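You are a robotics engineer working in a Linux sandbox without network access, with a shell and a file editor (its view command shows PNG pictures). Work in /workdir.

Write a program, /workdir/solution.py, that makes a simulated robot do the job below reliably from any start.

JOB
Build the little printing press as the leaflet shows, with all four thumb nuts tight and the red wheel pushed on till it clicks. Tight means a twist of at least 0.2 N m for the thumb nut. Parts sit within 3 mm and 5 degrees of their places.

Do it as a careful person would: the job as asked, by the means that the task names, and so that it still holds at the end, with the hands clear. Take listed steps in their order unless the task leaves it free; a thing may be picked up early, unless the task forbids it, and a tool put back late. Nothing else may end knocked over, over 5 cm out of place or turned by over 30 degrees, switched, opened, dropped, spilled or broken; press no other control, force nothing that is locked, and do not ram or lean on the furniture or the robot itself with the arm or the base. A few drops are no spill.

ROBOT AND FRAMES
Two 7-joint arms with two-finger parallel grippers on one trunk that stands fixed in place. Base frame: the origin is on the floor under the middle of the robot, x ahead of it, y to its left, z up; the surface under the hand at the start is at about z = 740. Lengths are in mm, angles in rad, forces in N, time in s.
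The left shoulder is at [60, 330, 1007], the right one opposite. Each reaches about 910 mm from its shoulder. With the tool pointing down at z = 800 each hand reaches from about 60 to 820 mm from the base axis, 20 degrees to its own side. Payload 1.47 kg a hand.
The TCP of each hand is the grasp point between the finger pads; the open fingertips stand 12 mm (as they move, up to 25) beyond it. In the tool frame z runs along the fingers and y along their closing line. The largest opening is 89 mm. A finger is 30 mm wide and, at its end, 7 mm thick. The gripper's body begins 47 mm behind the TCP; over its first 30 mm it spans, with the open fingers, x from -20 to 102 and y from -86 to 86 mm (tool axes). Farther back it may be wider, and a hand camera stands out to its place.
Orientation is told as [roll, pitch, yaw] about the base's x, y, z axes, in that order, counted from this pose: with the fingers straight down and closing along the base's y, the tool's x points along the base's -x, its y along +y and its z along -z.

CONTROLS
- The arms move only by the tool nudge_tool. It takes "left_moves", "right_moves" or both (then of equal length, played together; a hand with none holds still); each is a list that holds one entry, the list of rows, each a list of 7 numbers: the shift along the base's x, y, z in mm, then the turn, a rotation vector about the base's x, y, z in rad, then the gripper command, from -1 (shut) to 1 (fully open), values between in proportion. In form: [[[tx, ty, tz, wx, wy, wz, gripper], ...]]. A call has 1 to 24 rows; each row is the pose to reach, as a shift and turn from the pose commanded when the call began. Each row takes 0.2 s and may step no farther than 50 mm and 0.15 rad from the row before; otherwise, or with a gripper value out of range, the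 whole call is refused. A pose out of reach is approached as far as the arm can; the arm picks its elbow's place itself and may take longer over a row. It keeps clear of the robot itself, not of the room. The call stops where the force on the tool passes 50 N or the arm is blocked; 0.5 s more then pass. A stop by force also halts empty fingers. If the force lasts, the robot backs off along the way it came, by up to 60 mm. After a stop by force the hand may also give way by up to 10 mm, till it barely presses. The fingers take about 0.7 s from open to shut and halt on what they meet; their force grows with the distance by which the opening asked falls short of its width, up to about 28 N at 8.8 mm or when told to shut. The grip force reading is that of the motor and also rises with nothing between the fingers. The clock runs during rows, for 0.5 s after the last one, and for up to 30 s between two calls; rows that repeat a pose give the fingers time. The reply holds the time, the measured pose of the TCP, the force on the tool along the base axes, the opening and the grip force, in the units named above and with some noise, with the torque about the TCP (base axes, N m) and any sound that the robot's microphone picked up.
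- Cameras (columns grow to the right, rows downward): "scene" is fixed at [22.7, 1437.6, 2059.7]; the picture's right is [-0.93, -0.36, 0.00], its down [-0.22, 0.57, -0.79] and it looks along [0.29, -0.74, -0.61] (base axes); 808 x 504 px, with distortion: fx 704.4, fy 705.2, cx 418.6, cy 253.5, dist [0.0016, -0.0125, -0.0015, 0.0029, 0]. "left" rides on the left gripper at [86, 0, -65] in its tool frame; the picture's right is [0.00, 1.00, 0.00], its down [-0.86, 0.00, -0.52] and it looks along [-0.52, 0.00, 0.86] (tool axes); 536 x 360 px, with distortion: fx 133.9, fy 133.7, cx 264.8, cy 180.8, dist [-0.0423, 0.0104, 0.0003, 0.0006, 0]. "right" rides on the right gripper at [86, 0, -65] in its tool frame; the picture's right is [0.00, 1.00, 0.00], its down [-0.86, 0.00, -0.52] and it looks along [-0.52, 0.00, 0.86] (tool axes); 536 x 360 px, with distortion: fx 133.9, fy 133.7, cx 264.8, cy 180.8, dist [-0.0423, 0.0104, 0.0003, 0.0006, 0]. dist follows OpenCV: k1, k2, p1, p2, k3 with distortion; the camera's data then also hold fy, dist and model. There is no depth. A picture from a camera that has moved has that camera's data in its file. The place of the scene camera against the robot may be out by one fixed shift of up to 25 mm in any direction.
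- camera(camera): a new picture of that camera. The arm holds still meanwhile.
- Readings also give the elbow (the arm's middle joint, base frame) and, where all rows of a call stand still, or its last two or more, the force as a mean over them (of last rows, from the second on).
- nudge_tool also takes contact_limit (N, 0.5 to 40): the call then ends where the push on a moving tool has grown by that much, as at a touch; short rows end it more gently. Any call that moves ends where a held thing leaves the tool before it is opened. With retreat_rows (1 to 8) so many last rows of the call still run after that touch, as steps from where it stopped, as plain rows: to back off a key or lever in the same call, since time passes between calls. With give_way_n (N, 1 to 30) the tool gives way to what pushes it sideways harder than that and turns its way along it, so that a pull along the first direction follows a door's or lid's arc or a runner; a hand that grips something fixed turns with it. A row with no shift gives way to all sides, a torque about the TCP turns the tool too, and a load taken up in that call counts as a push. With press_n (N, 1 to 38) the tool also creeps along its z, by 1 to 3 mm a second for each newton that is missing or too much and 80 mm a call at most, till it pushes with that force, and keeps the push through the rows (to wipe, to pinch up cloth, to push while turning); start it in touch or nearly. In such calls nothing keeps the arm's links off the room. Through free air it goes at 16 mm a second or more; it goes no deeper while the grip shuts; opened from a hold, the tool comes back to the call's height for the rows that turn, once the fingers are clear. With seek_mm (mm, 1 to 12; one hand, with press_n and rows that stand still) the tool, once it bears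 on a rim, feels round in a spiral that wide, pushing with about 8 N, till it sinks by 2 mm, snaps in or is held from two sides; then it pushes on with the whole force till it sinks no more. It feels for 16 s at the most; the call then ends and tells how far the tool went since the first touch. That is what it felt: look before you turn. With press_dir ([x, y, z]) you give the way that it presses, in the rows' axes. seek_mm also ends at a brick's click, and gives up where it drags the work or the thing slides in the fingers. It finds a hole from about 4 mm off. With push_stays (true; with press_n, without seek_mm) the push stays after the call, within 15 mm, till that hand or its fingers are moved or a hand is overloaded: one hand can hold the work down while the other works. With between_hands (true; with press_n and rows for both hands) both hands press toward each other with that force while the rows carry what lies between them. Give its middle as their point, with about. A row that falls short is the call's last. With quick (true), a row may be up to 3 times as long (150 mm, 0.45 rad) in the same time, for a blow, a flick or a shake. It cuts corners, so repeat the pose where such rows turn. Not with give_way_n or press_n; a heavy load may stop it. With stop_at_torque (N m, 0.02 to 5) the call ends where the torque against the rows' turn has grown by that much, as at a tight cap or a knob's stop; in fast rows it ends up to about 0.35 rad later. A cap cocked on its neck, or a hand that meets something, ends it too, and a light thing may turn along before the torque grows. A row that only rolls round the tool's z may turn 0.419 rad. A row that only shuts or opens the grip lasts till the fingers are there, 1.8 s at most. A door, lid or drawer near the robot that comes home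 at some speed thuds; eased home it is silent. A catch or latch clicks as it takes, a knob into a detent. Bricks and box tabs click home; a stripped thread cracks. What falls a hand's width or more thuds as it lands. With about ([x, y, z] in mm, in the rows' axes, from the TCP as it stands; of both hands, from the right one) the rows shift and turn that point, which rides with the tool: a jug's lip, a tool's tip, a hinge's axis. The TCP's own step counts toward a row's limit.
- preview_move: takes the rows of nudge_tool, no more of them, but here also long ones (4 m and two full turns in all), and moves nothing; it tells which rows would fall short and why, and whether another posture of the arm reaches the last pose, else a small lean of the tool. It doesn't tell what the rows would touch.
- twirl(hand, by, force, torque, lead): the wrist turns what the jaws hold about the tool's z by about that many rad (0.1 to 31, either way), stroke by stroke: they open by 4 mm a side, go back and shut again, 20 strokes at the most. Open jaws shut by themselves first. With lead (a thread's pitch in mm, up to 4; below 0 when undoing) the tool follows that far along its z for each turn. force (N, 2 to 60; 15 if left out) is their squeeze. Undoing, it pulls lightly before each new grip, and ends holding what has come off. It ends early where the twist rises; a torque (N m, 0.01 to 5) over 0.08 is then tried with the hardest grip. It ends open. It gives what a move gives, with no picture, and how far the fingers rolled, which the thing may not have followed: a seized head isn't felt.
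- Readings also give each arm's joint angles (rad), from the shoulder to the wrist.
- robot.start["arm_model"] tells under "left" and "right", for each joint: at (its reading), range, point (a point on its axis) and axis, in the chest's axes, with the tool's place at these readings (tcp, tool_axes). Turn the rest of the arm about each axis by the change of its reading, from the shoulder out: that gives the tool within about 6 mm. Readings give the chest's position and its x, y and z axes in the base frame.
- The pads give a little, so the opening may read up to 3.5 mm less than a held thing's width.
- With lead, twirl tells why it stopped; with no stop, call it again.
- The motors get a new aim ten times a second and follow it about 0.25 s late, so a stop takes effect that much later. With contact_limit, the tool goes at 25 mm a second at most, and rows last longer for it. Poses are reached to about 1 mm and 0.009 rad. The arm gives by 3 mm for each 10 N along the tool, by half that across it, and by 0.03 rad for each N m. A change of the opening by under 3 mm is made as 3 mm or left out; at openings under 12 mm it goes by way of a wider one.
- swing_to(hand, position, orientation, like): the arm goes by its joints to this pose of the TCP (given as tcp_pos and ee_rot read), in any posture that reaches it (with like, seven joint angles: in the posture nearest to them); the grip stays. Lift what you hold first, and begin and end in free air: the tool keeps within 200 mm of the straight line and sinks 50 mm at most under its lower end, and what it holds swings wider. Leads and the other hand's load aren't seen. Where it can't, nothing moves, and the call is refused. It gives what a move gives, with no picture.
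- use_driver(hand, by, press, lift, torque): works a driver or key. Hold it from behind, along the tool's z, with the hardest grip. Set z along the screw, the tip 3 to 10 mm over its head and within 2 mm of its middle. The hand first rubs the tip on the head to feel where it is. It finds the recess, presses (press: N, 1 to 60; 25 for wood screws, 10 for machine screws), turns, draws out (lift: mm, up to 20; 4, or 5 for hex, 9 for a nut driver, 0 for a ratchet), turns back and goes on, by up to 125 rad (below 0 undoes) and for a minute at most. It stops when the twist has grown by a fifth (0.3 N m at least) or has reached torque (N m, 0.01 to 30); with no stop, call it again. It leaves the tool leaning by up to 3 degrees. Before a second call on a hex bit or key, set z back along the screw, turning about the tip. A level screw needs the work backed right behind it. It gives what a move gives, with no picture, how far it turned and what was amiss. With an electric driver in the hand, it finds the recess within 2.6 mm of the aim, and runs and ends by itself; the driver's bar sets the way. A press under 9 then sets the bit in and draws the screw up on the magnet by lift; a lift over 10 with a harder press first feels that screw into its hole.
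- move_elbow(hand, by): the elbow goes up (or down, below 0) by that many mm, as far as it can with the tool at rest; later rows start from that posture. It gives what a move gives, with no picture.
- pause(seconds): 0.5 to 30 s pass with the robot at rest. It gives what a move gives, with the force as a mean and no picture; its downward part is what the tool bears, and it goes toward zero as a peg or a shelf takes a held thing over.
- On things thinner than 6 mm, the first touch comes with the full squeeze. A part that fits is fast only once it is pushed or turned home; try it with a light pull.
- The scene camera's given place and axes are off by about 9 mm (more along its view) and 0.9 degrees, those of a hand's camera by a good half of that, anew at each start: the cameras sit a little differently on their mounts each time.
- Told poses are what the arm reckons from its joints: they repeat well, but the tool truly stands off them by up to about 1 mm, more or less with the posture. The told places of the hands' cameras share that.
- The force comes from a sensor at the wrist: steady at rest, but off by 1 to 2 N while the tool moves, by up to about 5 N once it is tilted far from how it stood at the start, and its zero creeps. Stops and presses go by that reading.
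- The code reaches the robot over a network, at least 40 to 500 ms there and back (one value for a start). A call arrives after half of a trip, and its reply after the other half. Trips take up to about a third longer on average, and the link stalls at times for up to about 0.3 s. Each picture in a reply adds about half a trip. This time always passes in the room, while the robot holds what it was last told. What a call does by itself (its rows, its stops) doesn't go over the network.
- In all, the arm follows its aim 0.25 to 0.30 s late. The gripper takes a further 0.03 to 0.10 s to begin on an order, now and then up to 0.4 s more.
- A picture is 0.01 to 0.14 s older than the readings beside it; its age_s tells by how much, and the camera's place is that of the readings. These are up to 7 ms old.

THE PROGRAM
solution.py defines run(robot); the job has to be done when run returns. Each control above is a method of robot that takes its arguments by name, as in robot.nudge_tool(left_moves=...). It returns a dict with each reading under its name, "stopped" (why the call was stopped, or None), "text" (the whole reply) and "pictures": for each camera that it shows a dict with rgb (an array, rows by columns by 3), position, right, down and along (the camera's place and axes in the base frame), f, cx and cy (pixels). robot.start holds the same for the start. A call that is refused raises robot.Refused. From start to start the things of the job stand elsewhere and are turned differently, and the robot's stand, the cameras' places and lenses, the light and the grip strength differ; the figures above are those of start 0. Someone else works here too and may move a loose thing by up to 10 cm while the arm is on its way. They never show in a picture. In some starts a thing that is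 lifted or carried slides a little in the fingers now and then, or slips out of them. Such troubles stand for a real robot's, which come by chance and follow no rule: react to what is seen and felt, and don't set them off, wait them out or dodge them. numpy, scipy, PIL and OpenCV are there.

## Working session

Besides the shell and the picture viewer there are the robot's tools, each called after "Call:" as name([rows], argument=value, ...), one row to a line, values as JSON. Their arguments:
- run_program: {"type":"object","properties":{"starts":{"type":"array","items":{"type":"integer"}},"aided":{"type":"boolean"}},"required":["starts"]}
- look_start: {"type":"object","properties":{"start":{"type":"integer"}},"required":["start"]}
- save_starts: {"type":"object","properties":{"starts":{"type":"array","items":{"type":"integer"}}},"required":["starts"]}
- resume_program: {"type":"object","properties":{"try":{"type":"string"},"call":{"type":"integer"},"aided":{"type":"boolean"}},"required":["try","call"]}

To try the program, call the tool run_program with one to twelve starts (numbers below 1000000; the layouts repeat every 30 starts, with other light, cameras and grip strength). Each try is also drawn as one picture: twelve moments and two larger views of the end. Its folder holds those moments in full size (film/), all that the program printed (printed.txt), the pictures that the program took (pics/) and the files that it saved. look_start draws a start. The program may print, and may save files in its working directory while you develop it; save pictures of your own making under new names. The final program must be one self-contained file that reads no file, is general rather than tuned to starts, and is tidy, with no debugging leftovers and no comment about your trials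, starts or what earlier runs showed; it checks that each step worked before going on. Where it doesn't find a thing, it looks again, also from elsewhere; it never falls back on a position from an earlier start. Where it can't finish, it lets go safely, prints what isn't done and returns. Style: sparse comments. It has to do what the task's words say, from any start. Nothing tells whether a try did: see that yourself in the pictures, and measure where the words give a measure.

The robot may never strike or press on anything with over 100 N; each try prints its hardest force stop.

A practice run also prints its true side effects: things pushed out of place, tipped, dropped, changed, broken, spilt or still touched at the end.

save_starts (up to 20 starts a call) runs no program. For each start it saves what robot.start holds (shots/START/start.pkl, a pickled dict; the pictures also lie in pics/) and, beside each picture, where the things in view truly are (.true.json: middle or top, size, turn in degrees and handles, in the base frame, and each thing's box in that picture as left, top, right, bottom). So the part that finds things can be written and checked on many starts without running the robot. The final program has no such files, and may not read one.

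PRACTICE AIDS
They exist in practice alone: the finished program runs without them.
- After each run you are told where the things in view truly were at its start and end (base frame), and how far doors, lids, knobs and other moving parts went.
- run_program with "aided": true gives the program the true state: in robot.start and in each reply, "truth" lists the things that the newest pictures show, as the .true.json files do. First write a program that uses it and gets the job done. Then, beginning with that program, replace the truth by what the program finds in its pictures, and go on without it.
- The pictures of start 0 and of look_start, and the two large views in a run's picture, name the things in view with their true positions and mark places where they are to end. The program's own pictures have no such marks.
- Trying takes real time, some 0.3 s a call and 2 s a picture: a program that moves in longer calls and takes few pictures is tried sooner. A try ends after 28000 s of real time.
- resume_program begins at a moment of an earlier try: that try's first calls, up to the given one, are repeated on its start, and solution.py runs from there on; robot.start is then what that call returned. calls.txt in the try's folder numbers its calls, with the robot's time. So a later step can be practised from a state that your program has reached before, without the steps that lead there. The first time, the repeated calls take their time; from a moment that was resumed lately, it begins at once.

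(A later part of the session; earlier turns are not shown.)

Call:
run_program(starts=[1048,1022,1025,1026,1028,1029,1030,1032,1034,1042])

```text
start 1048: the program ran to its end; ended at 3793 s after 1770 calls; force stops 0; side effects: none; picture: runs/034_start1048/film.png
truly, at the start (base frame, mm): white bearing middle [532.0, -519.0, 753.0], turned 52.0 degrees; black bridge middle [354.0, -409.0, 753.0], turned -78.0 degrees; bronze bearing middle [624.0, -594.0, 750.0], turned 152.0 degrees; white bearing middle [634.0, -664.0, 753.0], turned 7.0 degrees; black bridge middle [630.0, -431.0, 753.0], turned 39.0 degrees; drive roller middle [658.0, 9.0, 766.0], turned -95.0 degrees; dark top roller middle [678.0, 83.0, 768.0], turned -95.0 degrees; orange guide roller middle [684.0, 149.0, 757.0], turned -95.0 degrees; orange guide roller middle [688.0, 199.0, 757.0], turned -95.0 degrees; brown press bed middle [854.0, -515.0, 764.0], turned -176.0 degrees; thumb nut middle [412.0, -86.0, 747.0], turned -70.0 degrees; thumb nut middle [497.0, 34.0, 747.0], turned 56.0 degrees; thumb nut middle [828.0, 115.0, 747.0], turned 33.0 degrees; thumb nut middle [520.0, 269.0, 747.0], turned 51.0 degrees; red hand wheel middle [804.0, -27.0, 798.0], turned -102.0 degrees; roller rest middle [679.0, 97.0, 748.0], turned -95.0 degrees
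truly, at the end (base frame, mm): white bearing middle [532.0, -519.0, 753.0], turned 52.0 degrees; black bridge middle [354.0, -409.0, 753.0], turned -78.0 degrees; bronze bearing middle [590.0, -200.0, 801.0], turned -90.0 degrees; white bearing middle [634.0, -664.0, 753.0], turned 7.0 degrees; black bridge middle [630.0, -431.0, 753.0], turned 39.0 degrees; drive roller middle [636.0, -201.0, 804.0], turned -90.0 degrees; dark top roller middle [679.0, 84.0, 768.0], turned -95.0 degrees; orange guide roller middle [649.0, -120.0, 813.0], turned -90.0 degrees; orange guide roller middle [689.0, 200.0, 757.0], turned -95.0 degrees; brown press bed middle [854.0, -515.0, 764.0], turned -176.0 degrees; thumb nut middle [412.0, -86.0, 747.0], turned -70.0 degrees; thumb nut middle [497.0, 34.0, 747.0], turned 56.0 degrees; thumb nut middle [828.0, 115.0, 747.0], turned 33.0 degrees; thumb nut middle [520.0, 269.0, 747.0], turned 51.0 degrees; red hand wheel middle [804.0, -27.0, 798.0], turned -102.0 degrees
Not finished: no guide roller can be taken.
Not done: guide roller 2, bed 1, top roller 1, white bearing 1, white bearing 2, bridge 1, bridge 2, thumb nut 1, thumb nut 2, thumb nut 3, thumb nut 4, wheel 1

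start 1022: the program ran to its end; ended at 2014 s after 705 calls; force stops 0; side effects: none; picture: runs/034_start1022/film.png
truly, at the start (base frame, mm): bronze bearing middle [514.0, -191.0, 750.0], turned -131.0 degrees; black bridge middle [428.0, -290.0, 753.0], turned 1.0 degrees; bronze bearing middle [375.0, -375.0, 750.0], turned 70.0 degrees; white bearing middle [515.0, -469.0, 753.0], turned 98.0 degrees; black bridge middle [504.0, -560.0, 753.0], turned -43.0 degrees; drive roller middle [673.0, 19.0, 766.0], turned -95.0 degrees; dark top roller middle [693.0, 92.0, 768.0], turned -95.0 degrees; orange guide roller middle [698.0, 159.0, 757.0], turned -95.0 degrees; orange guide roller middle [702.0, 209.0, 757.0], turned -95.0 degrees; brown press bed middle [730.0, -489.0, 767.0], turned -85.0 degrees; thumb nut middle [482.0, -115.0, 747.0], turned 118.0 degrees; thumb nut middle [387.0, -14.0, 747.0], turned 138.0 degrees; thumb nut middle [449.0, 111.0, 747.0], turned -174.0 degrees; thumb nut middle [434.0, 203.0, 747.0], turned 80.0 degrees; red hand wheel middle [804.0, -29.0, 798.0], turned -93.0 degrees
truly, at the end (base frame, mm): bronze bearing middle [590.0, -200.0, 801.0], turned -90.0 degrees; white bearing middle [590.0, -200.0, 853.0], turned 90.0 degrees; black bridge middle [589.0, -199.0, 881.0], turned 90.0 degrees; black bridge middle [710.0, -200.0, 881.0], turned 90.0 degrees; drive roller middle [637.0, -200.0, 804.0], turned -90.0 degrees; dark top roller middle [650.0, -200.0, 848.0], turned -90.0 degrees; orange guide roller middle [651.0, -120.0, 813.0], turned 90.0 degrees; orange guide roller middle [651.0, -280.0, 813.0], turned -90.0 degrees; brown press bed middle [650.0, -200.0, 833.0],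 turned -90.0 degrees; thumb nut middle [710.0, -242.0, 883.0], turned -49.0 degrees; thumb nut middle [710.0, -158.0, 883.0], turned -94.0 degrees; thumb nut middle [590.0, -158.0, 883.0], turned -39.0 degrees; thumb nut middle [590.0, -242.0, 883.0], turned -87.0 degrees; red hand wheel middle [561.0, -200.0, 804.0], turned -90.0 degrees; bed rest middle [700.0, -521.0, 748.0], turned -84.0 degrees

start 1025: the program ran to its end; ended at 1737 s after 664 calls; force stops 1, the hardest at 50 N; side effects: none; picture: runs/034_start1025/film.png
truly, at the start (base frame, mm): bronze bearing middle [446.0, -203.0, 750.0], turned -134.0 degrees; white bearing middle [445.0, -476.0, 753.0], turned -100.0 degrees; black bridge middle [669.0, -622.0, 753.0], turned 124.0 degrees; bronze bearing middle [512.0, -288.0, 750.0], turned -3.0 degrees; white bearing middle [502.0, -462.0, 753.0], turned -20.0 degrees; black bridge middle [602.0, -369.0, 753.0], turned -116.0 degrees; drive roller middle [642.0, 70.0, 766.0], turned -105.0 degrees; dark top roller middle [674.0, 139.0, 768.0], turned -105.0 degrees; orange guide roller middle [692.0, 203.0, 757.0], turned -105.0 degrees; orange guide roller middle [704.0, 252.0, 757.0], turned -105.0 degrees; brown press bed middle [747.0, -423.0, 767.0], turned -104.0 degrees; thumb nut middle [483.0, 119.0, 747.0], turned 42.0 degrees; thumb nut middle [802.0, -207.0, 747.0], turned -153.0 degrees; thumb nut middle [524.0, -193.0, 747.0], turned 84.0 degrees; thumb nut middle [414.0, -60.0, 747.0], turned -4.0 degrees; red hand wheel middle [833.0, 68.0, 798.0], turned -80.0 degrees
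truly, at the end (base frame, mm): bronze bearing middle [590.0, -150.0, 801.0], turned -90.0 degrees; black bridge middle [591.0, -149.0, 881.0], turned 90.0 degrees; white bearing middle [590.0, -150.0, 853.0], turned 90.0 degrees; black bridge middle [710.0, -149.0, 881.0], turned 90.0 degrees; drive roller middle [637.0, -150.0, 804.0], turned -90.0 degrees; dark top roller middle [651.0, -149.0, 848.0], turned -90.0 degrees; orange guide roller middle [651.0, -230.0, 813.0], turned 90.0 degrees; orange guide roller middle [650.0, -70.0, 813.0], turned 90.0 degrees; brown press bed middle [651.0, -150.0, 833.0], turned -90.0 degrees; thumb nut middle [590.0, -108.0, 883.0], turned -176.0 degrees; thumb nut middle [710.0, -192.0, 883.0], turned -171.0 degrees; thumb nut middle [710.0, -108.0, 883.0], turned 40.0 degrees; thumb nut middle [590.0, -192.0, 883.0], turned -14.0 degrees; red hand wheel middle [561.0, -149.0, 804.0], turned -90.0 degrees

start 1026: the program ran to its end; ended at 1602 s after 576 calls; force stops 0; side effects: none; picture: runs/034_start1026/film.png
truly, at the start (base frame, mm): bronze bearing middle [518.0, -312.0, 750.0], turned -146.0 degrees; white bearing middle [381.0, -388.0, 753.0], turned -163.0 degrees; black bridge middle [542.0, -500.0, 753.0], turned -23.0 degrees; white bearing middle [474.0, -609.0, 753.0], turned -10.0 degrees; black bridge middle [423.0, -689.0, 753.0], turned -116.0 degrees; drive roller middle [662.0, -91.0, 766.0], turned -96.0 degrees; dark top roller middle [683.0, -18.0, 768.0], turned -96.0 degrees; orange guide roller middle [689.0, 49.0, 757.0], turned -96.0 degrees; orange guide roller middle [694.0, 99.0, 757.0], turned -96.0 degrees; brown press bed middle [772.0, -552.0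, 767.0], turned -100.0 degrees; thumb nut middle [478.0, 85.0, 747.0], turned 175.0 degrees; thumb nut middle [805.0, 144.0, 747.0], turned 138.0 degrees; thumb nut middle [517.0, -225.0, 747.0], turned -98.0 degrees; thumb nut middle [502.0, -151.0, 747.0], turned 157.0 degrees; red hand wheel middle [807.0, -50.0, 798.0], turned -90.0 degrees
truly, at the end (base frame, mm): bronze bearing middle [590.0, -300.0, 801.0], turned 90.0 degrees; white bearing middle [590.0, -300.0, 853.0], turned -90.0 degrees; black bridge middle [710.0, -300.0, 881.0], turned 90.0 degrees; white bearing middle [710.0, -300.0, 853.0], turned 90.0 degrees; black bridge middle [590.0, -299.0, 881.0], turned -90.0 degrees; drive roller middle [637.0, -300.0, 804.0], turned -90.0 degrees; dark top roller middle [651.0, -300.0, 848.0], turned 90.0 degrees; orange guide roller middle [650.0, -380.0, 813.0], turned -90.0 degrees; orange guide roller middle [651.0, -220.0, 813.0], turned 90.0 degrees; brown press bed middle [651.0, -299.0, 833.0], turned -90.0 degrees; thumb nut middle [710.0, -258.0, 883.0], turned 0.0 degrees; thumb nut middle [590.0, -342.0, 883.0], turned 31.0 degrees; thumb nut middle [590.0, -258.0, 883.0], turned 45.0 degrees; thumb nut middle [710.0, -342.0, 883.0], turned -7.0 degrees; red hand wheel middle [561.0, -300.0, 804.0], turned -90.0 degrees

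start 1028: the program ran to its end; ended at 1965 s after 714 calls; force stops 0; side effects: none; picture: runs/034_start1028/film.png
truly, at the start (base frame, mm): bronze bearing middle [606.0, -368.0, 750.0], turned -107.0 degrees; white bearing middle [426.0, -305.0, 753.0], turned -125.0 degrees; black bridge middle [502.0, -524.0, 753.0], turned 148.0 degrees; bronze bearing middle [491.0, -88.0, 750.0], turned -137.0 degrees; white bearing middle [551.0, -607.0, 753.0], turned -58.0 degrees; black bridge middle [638.0, -594.0, 753.0], turned 80.0 degrees; drive roller middle [654.0, 95.0, 766.0], turned -101.0 degrees; dark top roller middle [682.0, 166.0, 768.0], turned -101.0 degrees; orange guide roller middle [695.0, 232.0, 757.0], turned -101.0 degrees; orange guide roller middle [704.0, 281.0, 757.0], turned -101.0 degrees; brown press bed middle [728.0, -390.0, 767.0], turned -84.0 degrees; thumb nut middle [416.0, 42.0, 747.0], turned 10.0 degrees; thumb nut middle [539.0, -21.0, 747.0], turned -6.0 degrees; thumb nut middle [566.0, 198.0, 747.0], turned 117.0 degrees; red hand wheel middle [795.0, 6.0, 798.0], turned -89.0 degrees
truly, at the end (base frame, mm): bronze bearing middle [590.0, -150.0, 801.0], turned -90.0 degrees; white bearing middle [590.0, -150.0, 853.0], turned -90.0 degrees; black bridge middle [709.0, -150.0, 881.0], turned -90.0 degrees; black bridge middle [590.0, -149.0, 881.0], turned 90.0 degrees; drive roller middle [637.0, -150.0, 804.0], turned -90.0 degrees; dark top roller middle [651.0, -150.0, 848.0], turned 90.0 degrees; orange guide roller middle [650.0, -70.0, 813.0], turned 90.0 degrees; orange guide roller middle [650.0, -230.0, 813.0], turned -90.0 degrees; brown press bed middle [651.0, -150.0,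 833.0], turned -90.0 degrees; thumb nut middle [710.0, -108.0, 883.0], turned 11.0 degrees; thumb nut middle [590.0, -192.0, 883.0], turned -97.0 degrees; thumb nut middle [710.0, -192.0, 883.0], turned 18.0 degrees; thumb nut middle [590.0, -108.0, 883.0], turned 2.0 degrees; red hand wheel middle [561.0, -150.0, 804.0], turned -90.0 degrees

start 1029: the program ran to its end; ended at 3142 s after 1289 calls; force stops 0; side effects: none; picture: runs/034_start1029/film.png
truly, at the start (base frame, mm): bronze bearing middle [610.0, -172.0, 750.0], turned 71.0 degrees; white bearing middle [791.0, -86.0, 753.0], turned 97.0 degrees; black bridge middle [473.0, -5.0, 753.0], turned 23.0 degrees; bronze bearing middle [619.0, -382.0, 750.0], turned 151.0 degrees; white bearing middle [429.0, -119.0, 753.0], turned 94.0 degrees; black bridge middle [501.0, -207.0, 753.0], turned -71.0 degrees; drive roller middle [661.0, 203.0, 766.0], turned -99.0 degrees; dark top roller middle [687.0, 275.0, 768.0], turned -99.0 degrees; orange guide roller middle [697.0, 341.0, 757.0], turned -99.0 degrees; orange guide roller middle [705.0, 390.0, 757.0], turned -99.0 degrees; brown press bed middle [783.0, -376.0, 762.0], turned 3.0 degrees; thumb nut middle [409.0, 236.0, 747.0], turned 9.0 degrees; thumb nut middle [502.0, 110.0, 747.0], turned -101.0 degrees; thumb nut middle [487.0, 197.0, 747.0], turned 47.0 degrees; thumb nut middle [666.0, 483.0, 747.0], turned 92.0 degrees; red hand wheel middle [803.0, 58.0, 798.0], turned -55.0 degrees
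truly, at the end (base frame, mm): white bearing middle [590.0, 0.0, 853.0], turned 90.0 degrees; black bridge middle [590.0, 0.0, 881.0], turned -90.0 degrees; bronze bearing middle [590.0, 1.0, 801.0], turned -90.0 degrees; black bridge middle [710.0, 1.0, 881.0], turned -90.0 degrees; drive roller middle [637.0, 1.0, 804.0], turned -90.0 degrees; dark top roller middle [651.0, 0.0, 848.0], turned 90.0 degrees; orange guide roller middle [650.0, 80.0, 813.0], turned -90.0 degrees; orange guide roller middle [650.0, -80.0, 813.0], turned -90.0 degrees; brown press bed middle [650.0, 1.0, 833.0], turned 90.0 degrees; thumb nut middle [590.0, -42.0, 883.0], turned 176.0 degrees; thumb nut middle [710.0, -42.0, 883.0], turned -129.0 degrees; thumb nut middle [710.0, 42.0, 883.0], turned -29.0 degrees; thumb nut middle [590.0, 42.0, 883.0], turned -75.0 degrees; red hand wheel middle [561.0, 1.0, 804.0], turned 90.0 degrees
Not finished: the wheel does not go home.
Not done: wheel 1

start 1030: the program ran to its end; ended at 1809 s after 672 calls; force stops 0; side effects: none; picture: runs/034_start1030/film.png
truly, at the start (base frame, mm): bronze bearing middle [566.0, -42.0, 750.0], turned -116.0 degrees; black bridge middle [478.0, -409.0, 753.0], turned 87.0 degrees; bronze bearing middle [521.0, -184.0, 750.0], turned -154.0 degrees; white bearing middle [566.0, -425.0, 753.0], turned 66.0 degrees; black bridge middle [527.0, -542.0, 753.0], turned -97.0 degrees; drive roller middle [675.0, 17.0, 766.0], turned -91.0 degrees; dark top roller middle [690.0, 91.0, 768.0], turned -91.0 degrees; orange guide roller middle [691.0, 158.0, 757.0], turned -91.0 degrees; orange guide roller middle [692.0, 208.0, 757.0], turned -91.0 degrees; brown press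 bed middle [775.0, -499.0, 763.0], turned 101.0 degrees; thumb nut middle [583.0, 289.0, 747.0], turned 76.0 degrees; thumb nut middle [462.0, 85.0, 747.0], turned 157.0 degrees; thumb nut middle [477.0, 179.0, 747.0], turned -164.0 degrees; thumb nut middle [517.0, -108.0, 747.0], turned -76.0 degrees; red hand wheel middle [790.0, -130.0, 798.0], turned -70.0 degrees
truly, at the end (base frame, mm): bronze bearing middle [590.0, -200.0, 801.0], turned -90.0 degrees; black bridge middle [710.0, -199.0, 881.0], turned 90.0 degrees; white bearing middle [590.0, -200.0, 853.0], turned 90.0 degrees; black bridge middle [590.0, -199.0, 881.0], turned -90.0 degrees; drive roller middle [637.0, -200.0, 804.0], turned -90.0 degrees; dark top roller middle [651.0, -199.0, 848.0], turned -90.0 degrees; orange guide roller middle [650.0, -120.0, 813.0], turned 90.0 degrees; orange guide roller middle [650.0, -280.0, 813.0], turned 90.0 degrees; brown press bed middle [650.0, -199.0, 833.0], turned 90.0 degrees; red hand wheel middle [561.0, -200.0, 804.0], turned -90.0 degrees

start 1032: the program ran to its end; ended at 1897 s after 814 calls; force stops 0; side effects: none; picture: runs/034_start1032/film.png
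truly, at the start (base frame, mm): bronze bearing middle [590.0, 2.0, 750.0], turned -97.0 degrees; white bearing middle [678.0, -273.0, 753.0], turned -133.0 degrees; black bridge middle [539.0, -347.0, 753.0], turned 179.0 degrees; bronze bearing middle [622.0, -251.0, 750.0], turned -90.0 degrees; white bearing middle [508.0, -283.0, 753.0], turned 104.0 degrees; black bridge middle [656.0, -442.0, 753.0], turned -78.0 degrees; drive roller middle [735.0, 116.0, 766.0], turned -57.0 degrees; dark top roller middle [705.0, 186.0, 768.0], turned -57.0 degrees; orange guide roller middle [669.0, 242.0, 757.0], turned -57.0 degrees; orange guide roller middle [641.0, 284.0, 757.0], turned -57.0 degrees; brown press bed middle [809.0, -399.0, 767.0], turned -90.0 degrees; thumb nut middle [577.0, -119.0, 747.0], turned -11.0 degrees; thumb nut middle [524.0, -141.0, 747.0], turned 65.0 degrees; thumb nut middle [519.0, 12.0, 747.0], turned 133.0 degrees; thumb nut middle [459.0, 97.0, 747.0], turned 99.0 degrees; red hand wheel middle [875.0, 125.0, 798.0], turned -111.0 degrees
truly, at the end (base frame, mm): bronze bearing middle [640.0, -100.0, 801.0], turned -90.0 degrees; white bearing middle [640.0, -100.0, 853.0], turned 90.0 degrees; black bridge middle [760.0, -99.0, 881.0], turned -90.0 degrees; black bridge middle [640.0, -100.0, 881.0], turned -90.0 degrees; drive roller middle [687.0, -100.0, 804.0], turned -90.0 degrees; dark top roller middle [700.0, -99.0, 848.0], turned -90.0 degrees; orange guide roller middle [701.0, -20.0, 813.0], turned -90.0 degrees; orange guide roller middle [700.0, -180.0, 813.0], turned 90.0 degrees; brown press bed middle [699.0, -100.0, 833.0], turned -90.0 degrees; thumb nut middle [760.0, -58.0, 883.0], turned -5.0 degrees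; thumb nut middle [640.0, -142.0, 883.0], turned -162.0 degrees; thumb nut middle [640.0, -58.0, 883.0], turned -125.0 degrees; red hand wheel middle [611.0, -100.0, 804.0], turned -90.0 degrees

start 1034: the program ran to its end; ended at 2029 s after 730 calls; force stops 1, the hardest at 50 N; side effects: none; picture: runs/034_start1034/film.png
truly, at the start (base frame, mm): bronze bearing middle [517.0, -240.0, 750.0], turned -76.0 degrees; white bearing middle [761.0, -333.0, 753.0], turned -104.0 degrees; black bridge middle [805.0, -97.0, 753.0], turned 76.0 degrees; bronze bearing middle [530.0, 123.0, 750.0], turned -94.0 degrees; white bearing middle [488.0, -133.0, 753.0], turned 98.0 degrees; black bridge middle [357.0, -205.0, 753.0], turned 174.0 degrees; drive roller middle [677.0, 177.0, 766.0], turned -89.0 degrees; dark top roller middle [689.0, 253.0, 768.0], turned -89.0 degrees; orange guide roller middle [688.0, 320.0, 757.0], turned -89.0 degrees; orange guide roller middle [687.0, 370.0, 757.0], turned -89.0 degrees; brown press bed middle [646.0, -258.0, 767.0], turned -78.0 degrees; thumb nut middle [455.0, 104.0, 747.0], turned -92.0 degrees; thumb nut middle [375.0, 39.0, 747.0], turned 15.0 degrees; thumb nut middle [448.0, 303.0, 747.0], turned -16.0 degrees; red hand wheel middle [820.0, 193.0, 798.0], turned -85.0 degrees; bed rest middle [646.0, -258.0, 748.0], turned -78.0 degrees
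truly, at the end (base frame, mm): white bearing middle [590.0, 0.0, 853.0], turned -90.0 degrees; black bridge middle [709.0, 1.0, 881.0], turned 90.0 degrees; bronze bearing middle [590.0, 0.0, 801.0], turned 90.0 degrees; white bearing middle [710.0, 0.0, 853.0], turned -90.0 degrees; black bridge middle [590.0, 1.0, 881.0], turned -90.0 degrees; drive roller middle [635.0, 0.0, 804.0], turned -90.0 degrees; dark top roller middle [651.0, 1.0, 848.0], turned 90.0 degrees; orange guide roller middle [650.0, 80.0, 813.0], turned -90.0 degrees; orange guide roller middle [649.0, -80.0, 813.0], turned -90.0 degrees; brown press bed middle [650.0, 0.0, 833.0], turned -90.0 degrees; thumb nut middle [590.0, 42.0, 883.0], turned 100.0 degrees; thumb nut middle [619.0, -61.0, 840.0], turned -9.0 degrees; thumb nut middle [710.0, -42.0, 883.0], turned 20.0 degrees; thumb nut middle [710.0, 42.0, 883.0], turned 56.0 degrees; red hand wheel middle [820.0, 193.0, 798.0], turned -85.0 degrees
Not finished: no thumb nut was found.
Not done: thumb nut 4, wheel 1

start 1042: the program ran to its end; ended at 1741 s after 556 calls; force stops 0; side effects: none; picture: runs/034_start1042/film.png
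truly, at the start (base frame, mm): bronze bearing middle [671.0, -409.0, 750.0], turned -121.0 degrees; white bearing middle [564.0, -324.0, 753.0], turned 21.0 degrees; black bridge middle [486.0, -130.0, 753.0], turned 35.0 degrees; bronze bearing middle [498.0, -12.0, 750.0], turned -129.0 degrees; white bearing middle [585.0, -190.0, 753.0], turned 88.0 degrees; black bridge middle [413.0, -304.0, 753.0], turned 180.0 degrees; drive roller middle [670.0, 205.0, 766.0], turned -88.0 degrees; dark top roller middle [681.0, 280.0, 768.0], turned -88.0 degrees; orange guide roller middle [680.0, 347.0, 757.0], turned -88.0 degrees; orange guide roller middle [678.0, 397.0, 757.0], turned -88.0 degrees; brown press bed middle [775.0, -177.0, 767.0], turned -99.0 degrees; thumb nut middle [558.0, 342.0, 747.0], turned -72.0 degrees; thumb nut middle [495.0, 440.0, 747.0], turned 143.0 degrees; thumb nut middle [531.0, 71.0, 747.0], turned -5.0 degrees; thumb nut middle [383.0, 134.0, 747.0], turned 26.0 degrees; red hand wheel middle [787.0, 120.0, 798.0], turned -85.0 degrees
truly, at the end (base frame, mm): bronze bearing middle [590.0, 0.0, 801.0], turned -90.0 degrees; white bearing middle [710.0, 0.0, 853.0], turned 90.0 degrees; black bridge middle [711.0, -1.0, 881.0], turned 90.0 degrees; white bearing middle [590.0, 0.0, 853.0], turned -90.0 degrees; black bridge middle [590.0, 0.0, 881.0], turned -90.0 degrees; drive roller middle [637.0, -1.0, 804.0], turned -90.0 degrees; dark top roller middle [651.0, 0.0, 848.0], turned 90.0 degrees; orange guide roller middle [650.0, 80.0, 813.0], turned -90.0 degrees; orange guide roller middle [650.0, -80.0, 813.0], turned -90.0 degrees; brown press bed middle [651.0, -1.0, 833.0], turned -90.0 degrees; thumb nut middle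 [590.0, 42.0, 883.0], turned 107.0 degrees; thumb nut middle [710.0, 42.0, 883.0], turned 18.0 degrees; thumb nut middle [590.0, -42.0, 883.0], turned 75.0 degrees; thumb nut middle [710.0, -42.0, 883.0], turned 78.0 degrees; red hand wheel middle [561.0, -1.0, 804.0], turned -90.0 degrees
```

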